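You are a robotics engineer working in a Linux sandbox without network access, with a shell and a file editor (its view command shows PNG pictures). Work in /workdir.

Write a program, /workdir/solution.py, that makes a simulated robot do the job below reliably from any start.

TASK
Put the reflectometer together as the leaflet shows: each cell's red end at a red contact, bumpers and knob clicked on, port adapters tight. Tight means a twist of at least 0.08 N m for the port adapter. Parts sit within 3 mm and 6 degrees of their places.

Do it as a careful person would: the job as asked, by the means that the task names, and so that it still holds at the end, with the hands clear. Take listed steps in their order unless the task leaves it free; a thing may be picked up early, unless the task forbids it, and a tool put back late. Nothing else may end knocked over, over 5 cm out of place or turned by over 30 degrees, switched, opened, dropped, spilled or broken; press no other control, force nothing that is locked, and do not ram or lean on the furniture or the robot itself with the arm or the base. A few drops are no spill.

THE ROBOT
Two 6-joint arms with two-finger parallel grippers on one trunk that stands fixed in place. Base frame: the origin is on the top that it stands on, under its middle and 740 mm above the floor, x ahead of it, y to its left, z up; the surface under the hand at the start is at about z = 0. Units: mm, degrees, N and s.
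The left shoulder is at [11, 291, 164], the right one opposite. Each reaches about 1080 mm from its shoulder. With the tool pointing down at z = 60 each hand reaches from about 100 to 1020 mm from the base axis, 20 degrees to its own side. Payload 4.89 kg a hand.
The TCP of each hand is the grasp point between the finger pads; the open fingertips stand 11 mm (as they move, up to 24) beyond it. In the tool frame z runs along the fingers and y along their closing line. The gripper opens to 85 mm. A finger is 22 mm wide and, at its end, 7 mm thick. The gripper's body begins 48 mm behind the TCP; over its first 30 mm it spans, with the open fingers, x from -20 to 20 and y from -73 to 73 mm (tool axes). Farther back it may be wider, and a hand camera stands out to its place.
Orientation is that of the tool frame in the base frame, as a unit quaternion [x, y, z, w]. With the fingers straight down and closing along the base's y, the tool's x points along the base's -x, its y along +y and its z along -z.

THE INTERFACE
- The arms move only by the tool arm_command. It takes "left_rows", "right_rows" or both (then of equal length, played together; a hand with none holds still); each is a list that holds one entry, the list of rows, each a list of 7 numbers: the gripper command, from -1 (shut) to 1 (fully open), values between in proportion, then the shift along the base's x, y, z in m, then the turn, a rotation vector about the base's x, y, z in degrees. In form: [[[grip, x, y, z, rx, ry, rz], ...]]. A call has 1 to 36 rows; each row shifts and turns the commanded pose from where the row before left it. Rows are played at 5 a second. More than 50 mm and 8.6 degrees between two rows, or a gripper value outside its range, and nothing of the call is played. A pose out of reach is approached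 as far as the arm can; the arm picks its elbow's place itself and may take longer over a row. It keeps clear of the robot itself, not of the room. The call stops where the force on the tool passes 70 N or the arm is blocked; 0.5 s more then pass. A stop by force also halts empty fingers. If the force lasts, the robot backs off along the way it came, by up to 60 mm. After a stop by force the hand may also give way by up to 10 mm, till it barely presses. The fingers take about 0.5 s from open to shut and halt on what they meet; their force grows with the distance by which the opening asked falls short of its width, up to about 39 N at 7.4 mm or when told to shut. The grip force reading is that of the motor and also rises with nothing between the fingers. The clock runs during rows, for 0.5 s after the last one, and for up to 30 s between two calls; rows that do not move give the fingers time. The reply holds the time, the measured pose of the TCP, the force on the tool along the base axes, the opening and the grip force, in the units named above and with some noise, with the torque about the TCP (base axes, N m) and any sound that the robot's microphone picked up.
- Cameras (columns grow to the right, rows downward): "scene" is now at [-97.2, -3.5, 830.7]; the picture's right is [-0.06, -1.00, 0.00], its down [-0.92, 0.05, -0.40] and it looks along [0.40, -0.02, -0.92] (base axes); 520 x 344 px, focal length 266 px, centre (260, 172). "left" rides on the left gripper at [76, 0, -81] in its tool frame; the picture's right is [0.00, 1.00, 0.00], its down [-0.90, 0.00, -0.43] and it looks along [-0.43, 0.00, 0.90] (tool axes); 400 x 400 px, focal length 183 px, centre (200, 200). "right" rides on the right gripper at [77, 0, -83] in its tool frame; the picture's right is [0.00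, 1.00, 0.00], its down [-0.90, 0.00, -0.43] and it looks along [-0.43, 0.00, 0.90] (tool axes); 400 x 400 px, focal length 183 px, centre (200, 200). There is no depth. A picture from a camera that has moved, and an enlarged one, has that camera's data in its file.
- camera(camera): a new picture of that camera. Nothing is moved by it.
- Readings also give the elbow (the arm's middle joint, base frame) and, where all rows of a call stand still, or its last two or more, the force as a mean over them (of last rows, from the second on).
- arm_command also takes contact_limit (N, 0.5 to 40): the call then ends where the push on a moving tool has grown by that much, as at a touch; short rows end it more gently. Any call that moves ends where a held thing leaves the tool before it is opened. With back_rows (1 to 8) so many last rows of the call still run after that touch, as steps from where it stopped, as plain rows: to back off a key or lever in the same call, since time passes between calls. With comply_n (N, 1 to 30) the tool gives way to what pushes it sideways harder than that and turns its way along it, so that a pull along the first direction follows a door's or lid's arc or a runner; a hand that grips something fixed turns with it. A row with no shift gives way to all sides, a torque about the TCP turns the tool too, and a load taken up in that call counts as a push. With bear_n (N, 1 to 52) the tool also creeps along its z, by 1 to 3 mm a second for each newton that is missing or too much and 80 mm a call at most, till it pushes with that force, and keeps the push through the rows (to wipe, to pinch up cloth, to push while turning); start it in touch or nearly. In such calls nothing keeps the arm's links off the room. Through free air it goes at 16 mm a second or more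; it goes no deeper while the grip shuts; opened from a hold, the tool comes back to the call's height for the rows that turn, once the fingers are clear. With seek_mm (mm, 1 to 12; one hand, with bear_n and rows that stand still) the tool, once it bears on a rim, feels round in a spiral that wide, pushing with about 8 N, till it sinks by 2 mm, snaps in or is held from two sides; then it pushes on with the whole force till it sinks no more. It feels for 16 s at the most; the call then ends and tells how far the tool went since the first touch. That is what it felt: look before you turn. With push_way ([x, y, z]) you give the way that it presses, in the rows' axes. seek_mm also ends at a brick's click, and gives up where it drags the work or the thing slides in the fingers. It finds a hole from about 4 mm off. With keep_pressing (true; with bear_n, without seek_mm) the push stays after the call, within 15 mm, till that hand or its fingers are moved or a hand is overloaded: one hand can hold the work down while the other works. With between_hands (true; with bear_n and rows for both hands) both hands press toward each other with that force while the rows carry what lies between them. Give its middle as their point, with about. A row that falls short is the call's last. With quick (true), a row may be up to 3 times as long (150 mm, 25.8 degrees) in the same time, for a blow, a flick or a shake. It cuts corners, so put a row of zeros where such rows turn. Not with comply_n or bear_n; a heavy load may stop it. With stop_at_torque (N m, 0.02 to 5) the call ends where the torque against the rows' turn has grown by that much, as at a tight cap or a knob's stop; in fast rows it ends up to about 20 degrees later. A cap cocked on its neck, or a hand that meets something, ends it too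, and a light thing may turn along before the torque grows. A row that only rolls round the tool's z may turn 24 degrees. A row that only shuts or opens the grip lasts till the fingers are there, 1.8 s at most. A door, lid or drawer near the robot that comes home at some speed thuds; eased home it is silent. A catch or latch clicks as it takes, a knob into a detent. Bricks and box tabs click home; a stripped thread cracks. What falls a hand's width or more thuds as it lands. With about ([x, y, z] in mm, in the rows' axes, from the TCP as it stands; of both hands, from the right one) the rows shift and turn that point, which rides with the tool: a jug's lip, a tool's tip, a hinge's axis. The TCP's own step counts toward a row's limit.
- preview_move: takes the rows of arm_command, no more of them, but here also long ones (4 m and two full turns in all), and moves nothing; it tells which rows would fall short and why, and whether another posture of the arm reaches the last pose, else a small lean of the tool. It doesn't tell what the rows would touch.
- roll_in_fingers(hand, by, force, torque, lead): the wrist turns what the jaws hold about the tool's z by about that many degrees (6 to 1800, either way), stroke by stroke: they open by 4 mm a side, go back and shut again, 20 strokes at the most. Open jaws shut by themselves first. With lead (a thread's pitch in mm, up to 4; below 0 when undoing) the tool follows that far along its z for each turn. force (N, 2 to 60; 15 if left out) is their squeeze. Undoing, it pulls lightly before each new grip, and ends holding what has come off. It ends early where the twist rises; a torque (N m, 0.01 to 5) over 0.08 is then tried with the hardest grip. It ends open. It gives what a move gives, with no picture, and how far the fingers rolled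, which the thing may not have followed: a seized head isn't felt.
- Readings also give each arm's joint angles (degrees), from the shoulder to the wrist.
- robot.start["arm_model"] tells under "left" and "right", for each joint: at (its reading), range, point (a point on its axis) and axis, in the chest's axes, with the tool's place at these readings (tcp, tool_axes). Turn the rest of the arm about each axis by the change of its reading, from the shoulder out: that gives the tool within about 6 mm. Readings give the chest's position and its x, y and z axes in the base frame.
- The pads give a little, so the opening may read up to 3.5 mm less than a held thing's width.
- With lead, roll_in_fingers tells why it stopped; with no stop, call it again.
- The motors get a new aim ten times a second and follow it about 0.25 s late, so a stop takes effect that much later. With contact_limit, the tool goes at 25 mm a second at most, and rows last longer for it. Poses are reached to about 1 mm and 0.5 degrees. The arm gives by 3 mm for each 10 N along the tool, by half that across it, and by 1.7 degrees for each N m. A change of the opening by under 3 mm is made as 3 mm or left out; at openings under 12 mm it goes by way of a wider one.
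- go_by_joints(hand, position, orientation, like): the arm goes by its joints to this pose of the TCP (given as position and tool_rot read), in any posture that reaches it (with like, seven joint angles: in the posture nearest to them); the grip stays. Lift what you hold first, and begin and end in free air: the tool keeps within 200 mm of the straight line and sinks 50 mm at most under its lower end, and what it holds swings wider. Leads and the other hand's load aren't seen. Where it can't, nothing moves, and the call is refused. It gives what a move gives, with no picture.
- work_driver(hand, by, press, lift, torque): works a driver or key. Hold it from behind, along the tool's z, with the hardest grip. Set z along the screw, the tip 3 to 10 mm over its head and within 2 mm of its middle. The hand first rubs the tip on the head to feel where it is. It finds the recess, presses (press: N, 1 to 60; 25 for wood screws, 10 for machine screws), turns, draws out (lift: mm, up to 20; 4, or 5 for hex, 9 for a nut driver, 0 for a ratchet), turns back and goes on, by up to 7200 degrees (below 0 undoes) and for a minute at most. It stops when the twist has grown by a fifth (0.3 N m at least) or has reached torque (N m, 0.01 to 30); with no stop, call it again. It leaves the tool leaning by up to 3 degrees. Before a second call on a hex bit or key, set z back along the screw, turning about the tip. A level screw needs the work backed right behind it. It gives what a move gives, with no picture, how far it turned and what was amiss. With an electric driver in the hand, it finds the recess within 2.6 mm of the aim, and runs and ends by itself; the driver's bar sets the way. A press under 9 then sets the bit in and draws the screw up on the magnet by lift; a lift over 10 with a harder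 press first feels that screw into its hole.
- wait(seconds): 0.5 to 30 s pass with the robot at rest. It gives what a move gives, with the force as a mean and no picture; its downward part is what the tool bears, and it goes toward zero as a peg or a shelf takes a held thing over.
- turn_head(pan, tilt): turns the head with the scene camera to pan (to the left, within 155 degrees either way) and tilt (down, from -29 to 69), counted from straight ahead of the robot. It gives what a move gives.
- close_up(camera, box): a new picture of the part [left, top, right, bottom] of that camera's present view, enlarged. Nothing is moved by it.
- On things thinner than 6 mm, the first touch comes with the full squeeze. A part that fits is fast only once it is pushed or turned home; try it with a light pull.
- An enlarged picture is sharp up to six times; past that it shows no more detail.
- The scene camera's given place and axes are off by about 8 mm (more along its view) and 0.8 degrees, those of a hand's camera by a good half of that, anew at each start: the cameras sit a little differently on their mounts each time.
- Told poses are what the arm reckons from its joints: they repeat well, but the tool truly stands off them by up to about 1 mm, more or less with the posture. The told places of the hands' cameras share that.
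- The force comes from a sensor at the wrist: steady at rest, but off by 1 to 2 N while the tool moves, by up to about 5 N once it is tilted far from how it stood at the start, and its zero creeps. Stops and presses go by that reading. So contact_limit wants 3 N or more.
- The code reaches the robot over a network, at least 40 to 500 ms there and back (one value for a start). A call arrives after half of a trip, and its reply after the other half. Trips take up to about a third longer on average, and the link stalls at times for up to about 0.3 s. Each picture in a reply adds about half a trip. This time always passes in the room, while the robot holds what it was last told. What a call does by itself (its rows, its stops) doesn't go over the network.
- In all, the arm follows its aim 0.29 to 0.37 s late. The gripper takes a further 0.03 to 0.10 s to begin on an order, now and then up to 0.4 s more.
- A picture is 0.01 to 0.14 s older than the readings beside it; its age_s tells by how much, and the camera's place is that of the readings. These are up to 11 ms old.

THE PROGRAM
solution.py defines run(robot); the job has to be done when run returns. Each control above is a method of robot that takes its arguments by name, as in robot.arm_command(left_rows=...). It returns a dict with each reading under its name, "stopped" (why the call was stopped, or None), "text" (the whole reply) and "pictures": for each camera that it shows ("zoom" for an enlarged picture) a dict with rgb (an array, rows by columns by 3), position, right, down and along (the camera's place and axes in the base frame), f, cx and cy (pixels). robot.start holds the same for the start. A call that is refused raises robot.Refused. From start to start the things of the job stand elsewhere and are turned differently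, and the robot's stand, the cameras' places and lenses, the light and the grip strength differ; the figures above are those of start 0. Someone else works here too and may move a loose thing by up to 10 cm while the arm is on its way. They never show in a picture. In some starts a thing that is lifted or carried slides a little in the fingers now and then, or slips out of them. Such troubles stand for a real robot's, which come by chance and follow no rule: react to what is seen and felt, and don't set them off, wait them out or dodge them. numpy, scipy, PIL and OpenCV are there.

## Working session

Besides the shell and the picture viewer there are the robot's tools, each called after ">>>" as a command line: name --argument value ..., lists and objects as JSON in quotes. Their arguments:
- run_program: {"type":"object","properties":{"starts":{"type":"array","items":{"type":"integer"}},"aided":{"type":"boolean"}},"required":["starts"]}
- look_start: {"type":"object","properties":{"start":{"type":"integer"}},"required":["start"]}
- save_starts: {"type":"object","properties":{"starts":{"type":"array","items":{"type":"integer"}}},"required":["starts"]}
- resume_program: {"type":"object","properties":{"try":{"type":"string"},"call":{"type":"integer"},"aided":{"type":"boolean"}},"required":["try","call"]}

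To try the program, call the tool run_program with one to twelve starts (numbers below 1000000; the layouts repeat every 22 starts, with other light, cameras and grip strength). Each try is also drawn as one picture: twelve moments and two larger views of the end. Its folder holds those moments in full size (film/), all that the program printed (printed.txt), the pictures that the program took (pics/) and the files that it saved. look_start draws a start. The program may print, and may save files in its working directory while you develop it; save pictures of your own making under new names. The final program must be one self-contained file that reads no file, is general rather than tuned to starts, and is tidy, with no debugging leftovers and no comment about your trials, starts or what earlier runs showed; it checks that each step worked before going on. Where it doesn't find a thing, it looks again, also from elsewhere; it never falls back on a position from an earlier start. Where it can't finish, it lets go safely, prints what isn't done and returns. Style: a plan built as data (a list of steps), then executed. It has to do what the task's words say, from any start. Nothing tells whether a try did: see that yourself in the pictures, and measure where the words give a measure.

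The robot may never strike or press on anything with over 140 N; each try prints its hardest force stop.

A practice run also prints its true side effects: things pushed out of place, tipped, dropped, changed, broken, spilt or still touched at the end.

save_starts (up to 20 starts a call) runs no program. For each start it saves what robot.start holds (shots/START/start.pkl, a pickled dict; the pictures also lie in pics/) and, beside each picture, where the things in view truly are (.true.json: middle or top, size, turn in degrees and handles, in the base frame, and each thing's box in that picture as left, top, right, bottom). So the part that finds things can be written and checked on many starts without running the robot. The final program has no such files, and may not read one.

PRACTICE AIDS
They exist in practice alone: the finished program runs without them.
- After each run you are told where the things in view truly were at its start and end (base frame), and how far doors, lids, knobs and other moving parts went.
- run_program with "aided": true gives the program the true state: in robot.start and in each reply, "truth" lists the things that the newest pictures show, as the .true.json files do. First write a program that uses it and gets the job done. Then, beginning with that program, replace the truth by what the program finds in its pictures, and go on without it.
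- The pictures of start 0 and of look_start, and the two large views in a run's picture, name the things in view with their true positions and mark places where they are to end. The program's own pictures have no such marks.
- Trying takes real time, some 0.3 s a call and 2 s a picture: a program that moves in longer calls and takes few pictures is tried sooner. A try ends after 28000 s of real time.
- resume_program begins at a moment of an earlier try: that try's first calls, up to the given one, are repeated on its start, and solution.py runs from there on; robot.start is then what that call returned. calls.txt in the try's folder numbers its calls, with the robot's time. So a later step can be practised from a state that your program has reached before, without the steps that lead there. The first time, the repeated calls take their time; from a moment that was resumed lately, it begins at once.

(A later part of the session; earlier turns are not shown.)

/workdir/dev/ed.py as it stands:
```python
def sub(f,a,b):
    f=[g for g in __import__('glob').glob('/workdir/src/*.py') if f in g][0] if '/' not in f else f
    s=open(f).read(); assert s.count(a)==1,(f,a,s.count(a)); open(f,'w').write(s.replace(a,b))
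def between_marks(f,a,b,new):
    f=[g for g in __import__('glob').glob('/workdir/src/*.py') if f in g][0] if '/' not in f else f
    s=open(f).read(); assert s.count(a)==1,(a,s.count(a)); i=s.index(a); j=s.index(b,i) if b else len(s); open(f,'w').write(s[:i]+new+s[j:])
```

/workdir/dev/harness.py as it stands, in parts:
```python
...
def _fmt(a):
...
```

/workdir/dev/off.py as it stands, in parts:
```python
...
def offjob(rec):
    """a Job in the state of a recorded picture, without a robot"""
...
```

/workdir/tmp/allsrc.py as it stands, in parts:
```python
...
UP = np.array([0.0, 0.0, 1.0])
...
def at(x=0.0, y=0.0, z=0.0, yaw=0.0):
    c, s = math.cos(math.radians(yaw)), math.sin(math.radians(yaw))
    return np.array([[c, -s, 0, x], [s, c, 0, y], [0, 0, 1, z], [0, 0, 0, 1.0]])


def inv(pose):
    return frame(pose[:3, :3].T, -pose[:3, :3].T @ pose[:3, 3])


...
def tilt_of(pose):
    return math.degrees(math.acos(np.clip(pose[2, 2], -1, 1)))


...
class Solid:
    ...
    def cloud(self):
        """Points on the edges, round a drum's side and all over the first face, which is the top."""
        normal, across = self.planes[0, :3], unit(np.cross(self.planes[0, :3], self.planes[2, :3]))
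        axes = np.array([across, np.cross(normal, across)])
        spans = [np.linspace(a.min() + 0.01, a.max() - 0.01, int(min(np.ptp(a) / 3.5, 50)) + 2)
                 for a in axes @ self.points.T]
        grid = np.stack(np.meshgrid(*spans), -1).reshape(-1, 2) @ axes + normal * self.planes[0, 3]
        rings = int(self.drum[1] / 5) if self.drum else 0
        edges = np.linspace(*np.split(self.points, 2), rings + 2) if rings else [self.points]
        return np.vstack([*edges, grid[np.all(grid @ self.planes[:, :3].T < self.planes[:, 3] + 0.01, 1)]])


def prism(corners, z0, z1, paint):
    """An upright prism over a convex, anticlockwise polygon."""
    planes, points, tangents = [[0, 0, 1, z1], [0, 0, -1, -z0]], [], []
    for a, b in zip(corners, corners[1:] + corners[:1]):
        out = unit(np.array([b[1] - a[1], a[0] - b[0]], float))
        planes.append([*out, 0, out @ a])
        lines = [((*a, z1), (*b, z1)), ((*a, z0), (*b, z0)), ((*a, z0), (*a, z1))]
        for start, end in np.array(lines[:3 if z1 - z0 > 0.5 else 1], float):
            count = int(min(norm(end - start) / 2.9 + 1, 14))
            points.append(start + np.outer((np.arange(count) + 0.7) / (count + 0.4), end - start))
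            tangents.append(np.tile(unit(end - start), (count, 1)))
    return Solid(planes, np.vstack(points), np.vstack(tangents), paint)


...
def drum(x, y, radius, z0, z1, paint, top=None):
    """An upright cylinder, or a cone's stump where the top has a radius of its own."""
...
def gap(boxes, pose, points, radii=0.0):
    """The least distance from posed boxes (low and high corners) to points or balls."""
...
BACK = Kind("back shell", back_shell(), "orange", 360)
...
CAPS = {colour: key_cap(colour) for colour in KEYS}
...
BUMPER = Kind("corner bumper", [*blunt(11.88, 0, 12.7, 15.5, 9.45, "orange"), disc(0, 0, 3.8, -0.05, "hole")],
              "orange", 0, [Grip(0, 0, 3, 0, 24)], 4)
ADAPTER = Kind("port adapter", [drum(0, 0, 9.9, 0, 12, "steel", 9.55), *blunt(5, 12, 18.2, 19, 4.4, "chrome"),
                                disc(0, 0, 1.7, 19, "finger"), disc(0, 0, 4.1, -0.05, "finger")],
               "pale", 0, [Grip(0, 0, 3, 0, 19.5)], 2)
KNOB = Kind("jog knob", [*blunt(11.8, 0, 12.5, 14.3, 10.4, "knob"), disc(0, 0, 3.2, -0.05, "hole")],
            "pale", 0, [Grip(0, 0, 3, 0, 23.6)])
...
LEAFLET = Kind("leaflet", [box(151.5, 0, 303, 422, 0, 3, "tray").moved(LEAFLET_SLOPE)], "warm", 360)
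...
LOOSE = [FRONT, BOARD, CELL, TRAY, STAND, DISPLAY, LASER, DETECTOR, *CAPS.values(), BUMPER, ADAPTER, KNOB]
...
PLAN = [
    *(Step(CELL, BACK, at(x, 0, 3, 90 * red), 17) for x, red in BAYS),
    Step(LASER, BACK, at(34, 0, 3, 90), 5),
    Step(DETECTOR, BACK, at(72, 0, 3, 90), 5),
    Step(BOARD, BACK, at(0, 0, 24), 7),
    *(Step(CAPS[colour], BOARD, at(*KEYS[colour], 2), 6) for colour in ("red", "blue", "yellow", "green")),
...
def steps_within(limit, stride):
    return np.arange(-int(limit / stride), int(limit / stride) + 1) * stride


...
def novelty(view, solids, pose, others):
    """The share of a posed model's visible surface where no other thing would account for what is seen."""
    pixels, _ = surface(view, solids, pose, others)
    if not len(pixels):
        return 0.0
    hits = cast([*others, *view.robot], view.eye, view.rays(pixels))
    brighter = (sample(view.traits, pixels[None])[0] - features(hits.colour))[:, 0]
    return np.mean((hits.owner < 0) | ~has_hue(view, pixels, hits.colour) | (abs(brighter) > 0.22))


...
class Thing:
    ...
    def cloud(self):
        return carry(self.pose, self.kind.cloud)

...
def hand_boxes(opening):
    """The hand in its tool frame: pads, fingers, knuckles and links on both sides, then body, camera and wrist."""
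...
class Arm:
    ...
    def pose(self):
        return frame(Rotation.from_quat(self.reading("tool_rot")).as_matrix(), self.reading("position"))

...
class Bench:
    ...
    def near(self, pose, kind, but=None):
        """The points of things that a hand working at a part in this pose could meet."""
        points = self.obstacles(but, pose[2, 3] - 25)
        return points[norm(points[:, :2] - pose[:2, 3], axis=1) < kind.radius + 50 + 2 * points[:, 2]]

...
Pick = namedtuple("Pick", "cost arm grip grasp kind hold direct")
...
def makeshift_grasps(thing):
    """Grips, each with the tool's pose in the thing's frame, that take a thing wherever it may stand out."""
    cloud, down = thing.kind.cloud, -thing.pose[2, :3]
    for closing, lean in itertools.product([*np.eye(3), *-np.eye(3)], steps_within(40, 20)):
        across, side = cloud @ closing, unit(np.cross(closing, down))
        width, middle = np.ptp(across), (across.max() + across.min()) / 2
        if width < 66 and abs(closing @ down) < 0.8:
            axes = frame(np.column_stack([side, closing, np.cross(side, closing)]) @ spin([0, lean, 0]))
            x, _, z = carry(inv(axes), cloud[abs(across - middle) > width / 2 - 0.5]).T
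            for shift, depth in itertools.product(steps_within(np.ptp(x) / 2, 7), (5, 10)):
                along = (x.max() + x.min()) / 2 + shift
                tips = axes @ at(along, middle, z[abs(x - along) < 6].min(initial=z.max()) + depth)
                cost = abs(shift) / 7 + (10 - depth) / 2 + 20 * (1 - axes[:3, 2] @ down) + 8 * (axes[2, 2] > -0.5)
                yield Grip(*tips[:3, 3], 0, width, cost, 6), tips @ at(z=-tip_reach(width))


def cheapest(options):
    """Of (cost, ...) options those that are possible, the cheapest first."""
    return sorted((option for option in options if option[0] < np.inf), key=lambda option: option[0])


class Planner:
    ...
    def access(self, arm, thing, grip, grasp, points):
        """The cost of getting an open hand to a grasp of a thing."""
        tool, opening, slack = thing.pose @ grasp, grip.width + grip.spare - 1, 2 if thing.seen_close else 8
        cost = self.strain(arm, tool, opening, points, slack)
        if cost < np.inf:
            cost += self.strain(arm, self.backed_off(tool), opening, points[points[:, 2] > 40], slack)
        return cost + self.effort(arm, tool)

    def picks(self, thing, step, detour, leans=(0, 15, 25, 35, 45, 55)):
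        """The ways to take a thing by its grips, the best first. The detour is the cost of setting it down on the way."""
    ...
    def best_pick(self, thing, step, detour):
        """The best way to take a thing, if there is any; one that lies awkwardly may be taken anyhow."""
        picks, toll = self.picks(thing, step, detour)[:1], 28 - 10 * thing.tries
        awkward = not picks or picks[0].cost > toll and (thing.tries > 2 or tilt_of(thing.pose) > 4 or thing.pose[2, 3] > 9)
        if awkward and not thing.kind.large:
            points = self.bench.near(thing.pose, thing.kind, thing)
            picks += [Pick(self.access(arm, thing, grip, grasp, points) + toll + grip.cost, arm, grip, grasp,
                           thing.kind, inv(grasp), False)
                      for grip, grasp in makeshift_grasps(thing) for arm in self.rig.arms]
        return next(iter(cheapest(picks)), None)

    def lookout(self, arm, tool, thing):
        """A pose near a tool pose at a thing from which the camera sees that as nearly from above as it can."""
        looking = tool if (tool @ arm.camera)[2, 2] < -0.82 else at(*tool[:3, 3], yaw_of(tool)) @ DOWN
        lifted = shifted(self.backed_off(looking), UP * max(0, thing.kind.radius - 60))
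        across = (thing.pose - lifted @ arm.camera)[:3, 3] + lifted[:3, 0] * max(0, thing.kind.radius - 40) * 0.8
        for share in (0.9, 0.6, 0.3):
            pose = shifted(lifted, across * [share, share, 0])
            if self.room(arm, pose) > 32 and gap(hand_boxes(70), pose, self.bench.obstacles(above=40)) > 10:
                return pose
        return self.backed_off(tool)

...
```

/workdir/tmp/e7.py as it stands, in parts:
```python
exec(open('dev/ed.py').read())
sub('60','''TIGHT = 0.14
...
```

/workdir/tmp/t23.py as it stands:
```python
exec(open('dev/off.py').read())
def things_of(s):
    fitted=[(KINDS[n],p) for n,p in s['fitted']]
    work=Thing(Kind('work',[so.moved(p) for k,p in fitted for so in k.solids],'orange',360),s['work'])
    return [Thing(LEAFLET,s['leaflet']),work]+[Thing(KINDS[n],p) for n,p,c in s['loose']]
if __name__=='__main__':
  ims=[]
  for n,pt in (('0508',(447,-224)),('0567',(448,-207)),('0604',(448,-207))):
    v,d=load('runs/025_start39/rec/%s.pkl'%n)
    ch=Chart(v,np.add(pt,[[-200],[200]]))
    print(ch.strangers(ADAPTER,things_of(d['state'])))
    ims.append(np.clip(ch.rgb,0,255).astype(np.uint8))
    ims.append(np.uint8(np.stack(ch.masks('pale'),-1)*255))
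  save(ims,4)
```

```bash
cd /workdir && python3 - <<'E'
exec(open('dev/ed.py').read())
sub('55','''    cloud, down = thing.kind.cloud, -thing.pose[2, :3]
    for closing, lean in itertools.product([*np.eye(3), *-np.eye(3)], steps_within(40, 20)):
''','''    cloud, down = thing.kind.cloud, -thing.pose[2, :3]
    closings = [UP, -UP, *(at(yaw=yaw)[:3, 0] for yaw in range(0, 360, 90 if thing.kind.period else 15))]
    for closing, lean in itertools.product(closings, steps_within(40, 20)):
''')
sub('55','''steps_within(np.ptp(x) / 2, 7), (5, 10))''','''steps_within(max(np.ptp(x) / 2, 6), 6), (5, 10))''')
sub('55','''z[abs(x - along) < 6].min''','''z[abs(x - along) < 7].min''')
between_marks('55','        picks, toll = self.picks(thing, step, detour)[:1]','        return next(iter(cheapest(picks))','''        picks, toll = self.picks(thing, step, detour)[:1], 28 - 10 * thing.tries
        points = self.bench.near(thing.pose, thing.kind, thing)
        hemmed_in = all(gap(hand_boxes(pick.grip.width + 8), thing.pose @ pick.grasp, points) < 1 for pick in picks)
        awkward = hemmed_in or thing.tries > 2 or tilt_of(thing.pose) > 4 or thing.pose[2, 3] > 9
        if awkward and not thing.kind.large and all(pick.cost > toll for pick in picks):
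            picks += [Pick(self.access(arm, thing, grip, grasp, points) + toll + grip.cost, arm, grip, grasp,
                           thing.kind, inv(grasp), False)
                      for grip, grasp in makeshift_grasps(thing) for arm in self.rig.arms]
''')
E
cat > tmp/t45.py <<'E'
exec(open('dev/off.py').read())
import time
job,d=offjob('runs/032_start2/rec/0626.pkl'); P=job.planner; R,L=job.rig.arms; b=job.bench
t=[t for t in b.loose if t.kind is ADAPTER and t.seen_close][0]; t.tries=1
print(_fmt(inv(b.work.pose)@t.pose))
for k,st in ((ADAPTER,16),(KNOB,18),(CAPS['red'],6),(BUMPER,12)):
  for xy in ((20,56+k.radius),(98+k.radius,0),(98-12-k.radius*.6,56+k.radius)):
    t.kind=k; t.pose=b.work.pose@at(*xy); t0=time.time()
    p=P.best_pick(t,PLAN[st],24); tool=t.pose@p.grasp
    print(k.name,xy,_fmt(p.cost),_fmt(p.grip),_fmt(inv(b.work.pose)@tool),gap(hand_boxes(p.grip.width+p.grip.spare),tool,b.near(t.pose,t.kind,t)),time.time()-t0)
E
python3 tmp/t45.py
```

```text
<19.85 67.40 -0.07 y79.49 t0.00>
port adapter (20, np.float64(65.9)) 23.55 grip(1.08071e-16,0.882469,y0,w19.8) <20.00 74.95 28.79 y90.00 t160.00> 6.192213768447232 18.72275447845459
port adapter (np.float64(107.9), 0) 25.63 grip(1.245,-7.62342e-17,y0,w19.6915) <117.31 0.00 29.02 y-0.00 t160.00> 4.602258465740673 10.62455940246582
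port adapter (np.float64(80.06), np.float64(65.9)) 59.17 grip(-0.622499,1.0782,y0,w19.6915) <75.36 74.05 29.02 y120.00 t160.00> -1.6216304306765323 12.94359302520752
jog knob (20, np.float64(67.89412393261597)) 22.60 grip(0.0237517,6.30399,y0,w23.5525) <20.02 82.31 28.30 y90.00 t160.00> 12.92165944605263 24.607903003692627
jog knob (np.float64(109.89412393261597), 0) 24.92 grip(5.66209,5.41475e-16,y0,w23.5762) <123.66 0.00 27.97 y-0.00 t160.00> 6.191429775335135 15.814441442489624
jog knob (np.float64(78.86352564043041), np.float64(67.89412393261597)) 29.66 grip(-3.05318,5.31993,y0,w23.5657) <71.76 80.24 28.30 y120.00 t160.00> 2.311231354925973 17.06329584121704
red key cap (20, np.float64(65.1)) 52.64 grip(0,0,y0,w14) <20.00 73.95 28.96 y90.00 t145.00> 2.5751684337691927 6.7216057777404785
red key cap (np.float64(107.1), 0) 53.50 grip(0,0,y0,w14) <115.95 0.00 28.96 y0.00 t145.00> 2.575168433769093 5.285448312759399Traceback (most recent call last):
  File "/workdir/tmp/t45.py", line 9, in <module>
    p=P.best_pick(t,PLAN[st],24); tool=t.pose@p.grasp
                                              ^^^^^^^
AttributeError: 'NoneType' object has no attribute 'grasp'
```

```bash
cd /workdir && python3 - <<'E'
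exec(open('dev/ed.py').read())
sub('55','''    closings = [UP, -UP,''','''    cloud = cloud[cloud @ down < max(cloud @ down) - 3.5]
    closings = [UP, -UP,''')
between_marks('55','        if awkward and not thing.kind.large and all','    def lookout','''        makeshifts = makeshift_grasps(thing) if awkward and not thing.kind.large else ()
        for cost, grip, grasp in cheapest((toll + grip.cost, grip, grasp) for grip, grasp in makeshifts):
            if picks and picks[0].cost < cost:
                break
            picks = cheapest(picks + [Pick(cost + self.access(arm, thing, grip, grasp, points), arm, grip, grasp,
                                           thing.kind, inv(grasp), False) for arm in self.rig.arms])[:1]
        return picks[0] if picks else None

''')
sub('30','(abs(brighter) > 0.22)','(abs(brighter + 0.03) > 0.19)')
E
python3 - <<'E'
exec(open('/workdir/dev/ed.py').read())
sub('30','(abs(brighter + 0.03) > 0.19)','(abs(brighter - 0.05) > 0.17)')
E
sed -i 's/p=P.best_pick(t,PLAN\[st\],24); tool/p=P.best_pick(t,PLAN[st],24)\n    if p is None: print(k.name,xy,None); continue\n    tool/' tmp/t45.py; python3 tmp/t45.py | sed 's/np.float64//g'; python3 tmp/t25.py 032_start4 port
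```

```text
<19.85 67.40 -0.07 y79.49 t0.00>
port adapter (20, (65.9)) 22.60 grip(6.69553e-16,5.46732,y0,w19.5667) <20.00 79.53 27.85 y90.00 t160.00> 10.366566141458293 19.367132663726807
port adapter ((107.9), 0) 25.69 grip(0.586294,-3.59001e-17,y0,w19.4595) <116.65 0.00 29.27 y-0.00 t160.00> 4.537852304854724 12.142851114273071
port adapter ((80.06), (65.9)) 57.03 grip(-1.51325,5.64753,y0,w19.5399) <76.43 79.44 27.53 y105.00 t160.00> -0.633980412318266 15.127031803131104
jog knob (20, (67.89412393261597)) 21.74 grip(0.0237517,-1.71384,y0,w23.5525) <20.02 74.29 25.90 y90.00 t160.00> 5.604966938728288 12.88402009010315
jog knob ((109.89412393261597), 0) 25.33 grip(4.99252,5.82475e-16,y0,w23.5762) <122.99 0.00 28.21 y-0.00 t160.00> 5.7295837622273424 13.01661729812622
jog knob ((78.86352564043041), (67.89412393261597)) 30.69 grip(-2.71839,4.74007,y0,w23.5657) <72.09 79.66 28.55 y120.00 t160.00> 1.6980019884640813 16.46026849746704
red key cap (20, (65.1)) 52.64 grip(0,0,y0,w14) <20.00 73.95 28.96 y90.00 t145.00> 2.5751684337691927 6.355268955230713
red key cap ((107.1), 0) 53.50 grip(0,0,y0,w14) <115.95 0.00 28.96 y0.00 t145.00> 2.575168433769093 5.035948753356934
red key cap ((80.54), (65.1)) 35.17 grip(-2.8046,4.85771,y0,w14.1) <73.63 77.06 32.25 y120.00 t160.00> 0.08993079860173481 18.99087953567505
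corner bumper (20, (67.97483054573736)) 21.49 grip(0.0239127,-1.68992,y0,w23.7122) <20.02 74.39 26.09 y90.00 t160.00> 5.833427464074203 11.986051082611084
corner bumper ((109.97483054573736), 0) 25.28 grip(5.01208,5.81277e-16,y0,w23.7361) <123.09 0.00 28.40 y-0.00 t160.00> 5.784433496622471 13.948148727416992
corner bumper ((78.81510167255759), (67.97483054573736)) 30.75 grip(-2.72968,4.75983,y0,w23.7255) <72.03 79.75 28.74 y120.00 t160.00> 1.6859412273988401 17.384576559066772
032s4:659 port ada -- 13s 0 <238 147 1.6 y0 t40> 0.30 0.03 0.15 1.00  next 3 0.05 WAS 3 
032s4:664 port ada -- 16s 1 <236 130 -0.0 y161 t0> 0.19 0.00 0.05 0.00 flat next 3 0.05 WAS 1 
032s4:669 port ada -- 13s 3 <170 76 -0.0 y-125 t0> 0.16 0.00 0.05 0.00 flat next 1 0.05 WAS 1 
032s4:674 port ada -- 14s 1 <226 -22 4.0 y-178 t3> 0.50 1.00 0.49 0.37  next 3 0.51 WAS 1 
032s4:679 port ada -- 13s 1 <151 127 0.0 y-23 t0> 0.22 0.00 0.05 0.00 flat next 2 0.05 WAS 2 
032s4:698 port ada -- 14s 3 <238 147 -0.0 y-118 t0> 0.19 0.19 0.23 1.00 flat next 3 0.20 WAS 3 
032s4:703 port ada -- 16s 3 <245 145 0.0 y-110 t0> 0.14 0.17 0.22 1.00 flat next 0 0.24 WAS 3 
032s4:708 port ada -- 17s 2 <161 70 0.0 y0 t0> 0.19 0.00 0.05 0.00 flat next 1 0.05 WAS 2 
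032s4:713 port ada -- 13s 1 <221 45 -0.0 y-91 t0> 0.42 0.00 0.05 0.00 flat next 0 0.05 WAS 2 
032s4:718 port ada OK 11s 1 <223 -20 5.8 y-180 t2> 0.71 1.00 0.67 0.36  next 3 0.66 WAS 1 
032s4:725 port ada -- 12s 1 <101 -272 -0.0 y37 t0> 0.15 0.93 0.35 1.00 flat next 3 0.30 WAS 1 
032s4:732 port ada -- 12s 1 <305 -441 -0.0 y176 t0> 0.23 0.79 0.43 1.00 flat next 3 0.37 WAS 1 
032s4:737 port ada -- 12s 3 <210 -465 -0.0 y-100 t0> 0.17 1.00 0.37 1.00 flat next 1 0.35 WAS 3 
032s4:745 port ada -- 17s 3 <167 68 56.6 y-156 t20> 0.18 1.00 0.16 0.99  next 1 0.15 WAS 1 
032s4:753 port ada -- 13s 3 <243 145 -0.0 y-118 t0> 0.16 0.11 0.21 1.00 flat next 1 0.20 WAS 3 
032s4:758 port ada -- 12s 0 <232 148 26.1 y-0 t42> 0.30 0.60 0.37 0.67  next 0 0.34 WAS 0 
032s4:763 port ada -- 13s 3 <135 139 -0.0 y137 t0> 0.25 0.00 0.05 0.00 flat next 1 0.05 WAS 1 
032s4:768 port ada -- 12s 1 <161 71 0.0 y-54 t0> 0.10 0.00 0.05 0.00 flat next 3 0.05 WAS 3 
032s4:773 port ada -- 13s 2 <230 55 -0.0 y0 t0> 0.15 0.00 0.05 0.00 flat next 3 0.05 WAS 2 
032s4:783 port ada -- 11s 1 <519 432 -0.0 y-93 t0> 0.25 1.00 0.45 1.00 flat next 1 0.44 WAS 1 
032s4:788 port ada -- 10s 1 <489 433 0.0 y-91 t0> 0.25 1.00 0.45 1.00 flat next 1 0.39 WAS 1 
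032s4:796 port ada -- 12s 1 <293 107 0.0 y141 t0> 0.00 0.00 0.05 0.00 flat next 0 0.05 WAS 1 
032s4:801 port ada -- 12s 1 <262 142 -0.0 y87 t0> 0.27 0.32 0.20 1.00 flat next 1 0.15 WAS 3 
032s4:808 port ada -- 11s 1 <461 318 1.0 y-91 t2> 0.40 0.86 0.45 0.44  next 1 0.40 WAS 1 
032s4:821 port ada -- 10s 
```

```bash
cd /workdir && python3 - <<'E'
exec(open('dev/ed.py').read())
sub('10','"""Points on the edges, round a drum\'s side and all over the first face, which is the top."""','"""Points on the edges, round the sides and all over the first face, which is the top."""')
between_marks('10','        rings = int(self.drum[1] / 5)','\n\ndef prism','''        points = np.vstack([self.points, grid[np.all(grid @ self.planes[:, :3].T < self.planes[:, 3] + 0.01, 1)]])
        on = points @ self.planes[:, :3].T > self.planes[:, 3] - 0.15
        rim, height = points[on[:, 0] & on[:, 2:].any(1)], self.planes[:2, 3].sum()
        return np.vstack([points, *(rim - normal * depth for depth in np.arange(7, height - 6, 7))])
''')
E
python3 - <<'E'
exec(open('/workdir/dev/off.py').read())
print({k.name:(len(k.cloud),np.round(k.size,1)) for k in LOOSE+[BACK,LEAFLET]})
E
python3 tmp/t45.py | sed 's/np.float64//g'; cat tmp/t31.py | head -30
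```

```text
{'front shell': (3194, array([217.6, 133.6,  28.5])), 'keypad board': (3029, array([160. , 100. ,  26.4])), 'cell': (444, array([64.6, 18.4, 18.3])), 'cell tray': (1444, array([126.,  80.,  16.])), 'board rest': (1278, array([124.,  72.,  15.])), 'display module': (1043, array([88., 56., 11.])), 'laser module': (491, array([60.2, 26.2, 16.8])), 'detector module': (358, array([38.2, 22.2, 16.8])), 'green key cap': (251, array([18.1, 18.2, 19. ])), 'yellow key cap': (251, array([18.1, 18.2, 19. ])), 'blue key cap': (251, array([18.1, 18.2, 19. ])), 'red key cap': (251, array([18.1, 18.2, 19. ])), 'corner bumper': (220, array([23.7, 23.7, 15.5])), 'port adapter': (202, array([19.8, 19.7, 19. ])), 'jog knob': (228, array([23.6, 23.6, 14.3])), 'back shell': (7114, array([220., 136.,  44.])), 'leaflet': (2824, array([154.1, 422. , 263.9]))}
<19.85 67.40 -0.07 y79.49 t0.00>
port adapter (20, (65.9)) 26.19 grip(5.09492e-16,4.16032,y0,w19.1) <20.00 78.23 28.34 y90.00 t160.00> 4.64497708909272 25.378387451171875
port adapter ((107.9), 0) 26.96 grip(4.27327,-2.61662e-16,y0,w18.9954) <120.35 0.00 28.65 y-0.00 t160.00> 4.644977089092734 14.981348037719727
port adapter ((80.06), (65.9)) None
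jog knob (20, (67.89412393261597)) 24.27 grip(0.0237517,4.29528,y0,w23.5525) <20.02 80.30 29.04 y90.00 t160.00> 6.348096651680271 19.932018995285034
jog knob ((109.89412393261597), 0) 26.07 grip(3.65338,6.64474e-16,y0,w23.5762) <121.66 0.00 28.70 y-0.00 t160.00> 4.9862893270308355 16.16887092590332
jog knob ((78.86352564043041), (67.89412393261597)) 56.73 grip(-1.15284,4.22597,y0,w23.5597) <75.61 79.95 29.03 y105.00 t160.00> -0.5807775729768423 16.937389612197876
red key cap (20, (65.1)) 25.24 grip(4.35519e-16,3.55628,y0,w14.1) <20.00 76.86 27.67 y90.00 t160.00> 3.585404863472604 34.78310298919678
red key cap ((107.1), 0) 26.01 grip(3.55628,-2.17759e-16,y0,w14.1) <118.86 0.00 27.67 y-0.00 t160.00> 3.5854048634725757 23.760457038879395
red key cap ((80.54), (65.1)) 38.15 grip(-1.92983,3.34256,y0,w14.1) <70.90 81.80 26.54 y120.00 t140.00> -0.2711430627537439 23.20247793197632
corner bumper (20, (67.97483054573736)) 24.26 grip(0.0239127,4.29777,y0,w23.7122) <20.02 80.38 29.23 y90.00 t160.00> 6.361664464190311 23.604543685913086
corner bumper ((109.97483054573736), 0) 26.03 grip(3.65152,6.64588e-16,y0,w23.7361) <121.73 0.00 28.90 y-0.00 t160.00> 5.032121429413593 15.18968939781189
corner bumper ((78.81510167255759), (67.97483054573736)) 56.68 grip(-1.15376,4.22889,y0,w23.7195) <75.56 80.03 29.23 y105.00 t160.00> -0.5636071063888153 18.543371200561523
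"""planning regression over recorded layouts"""
exec(open('dev/off.py').read())
import multiprocessing as mp
def note(*a): pass
F={}
for f in sorted(glob.glob('runs/0[1-9]*/state_02.pkl')): F[int(f.split('start')[1].split('/')[0])%22]=f
def do(f):
    job,d=offjob(f); b=job.bench
    for a in job.rig.arms: a.aim=a.rest
    out=[];t0=time.time()
    for st in PLAN[1:]:
        c=[t for t in b.loose if t.kind is st.kind]
        if c:
            t=c[0];t.seen_close=True;P=job.planner.picks(t,st,14)
            if not P: out.append(st.kind.name[:6]+' NONE@%d,%d'%tuple(t.pose[:2,3]))
            elif P[0].cost>24 or not P[0].direct:
                p=P[0];out.append('%s@%d,%d %s %s c%.0f'%(st.kind.name[:6],*t.pose[:2,3],p.arm.name[0],'D' if p.direct else 'I',p.cost))
                if not p.direct:
                    a=p.arm;b.loose.remove(t);a.held,a.hold,a.width,a.aim=t.kind,p.hold,p.grip.width,t.pose@p.grasp
                    job.rig.state[a.name+'_position']=a.aim[:3,3];job.rig.state[a.name+'_tool_rot']=Rotation.from_matrix(a.aim[:3,:3]).as_quat()
                    C=job.planner.clearing(a,st);out[-1]+=' ->'+('%.0f'%C[0][0] if C else 'NOWHERE');a.held=None;a.aim=a.rest;b.loose.append(t)
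        else:
            t=Thing(st.kind,np.eye(4));b.loose.append(t)
        t.pose=b.seat_of(st);b.fit(st,t)
    return '%s %.0fs %s'%(f[5:16],time.time()-t0,'; '.join(out))
with mp.Pool(2) as P:
    for s in P.imap(do,[F[k] for k in sorted(F)]): print(s,flush=True)
```

```bash
cd /workdir; ls; wc -l src/*; time python3 tmp/t31.py 2>&1 | tail -40
```

```text
after
build.py
dev
dl
fx
lg
mont.py
pics
pix
runs
sh.py
shots
solution.py
src
st
start0
summ.py
tmp
    15 src/00_head.py
   226 src/10_geometry.py
   161 src/20_parts.py
   298 src/30_vision.py
   268 src/40_survey.py
   268 src/50_arm.py
   387 src/55_planner.py
   210 src/58_scout.py
   290 src/60_job.py
  2123 total
032_start0/ 14s laser @172,-322 l D c25; blue k@258,-468 r I c31 ->5; yellow@297,-403 l D c31
032_start1/ 27s corner@435,288 l I c17 ->4
032_start2/ 13s 
025_start25 18s red ke@204,-545 r I c31 ->6; jog kn@249,-414 r I c32 ->5
032_start4/ 11s 
032_start5/ 14s jog kn@254,-428 r I c32 ->4
032_start6/ 20s cell@179,-429 r I c49 ->8; blue k@169,-495 r I c38 ->8; port a@308,-436 r I c31 ->5
029_start7/ 14s yellow@179,-417 r I c42 ->5
032_start8/ 8s 
032_start9/ 10s 
032_start10 9s laser @61,-287 l D c36
032_start11 36s front @232,318 r D c26; corner@364,165 l I c18 ->23
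032_start12 15s yellow@247,-396 r I c32 ->5; front @272,374 r D c26
032_start13 10s 
029_start14 14s 
029_start15 14s green @267,-412 r I c32 ->4
023_start16 14s 
025_start39 13s jog kn@295,-383 l D c29
023_start18 12s 
029_start19 11s 
029_start20 14s cell@264,-232 r I c30 ->6; red ke@218,-375 l D c33
023_start21 13s blue k@292,-338 l D c24
real	2m43.356s
user	5m19.757s
sys	0m3.264s
```

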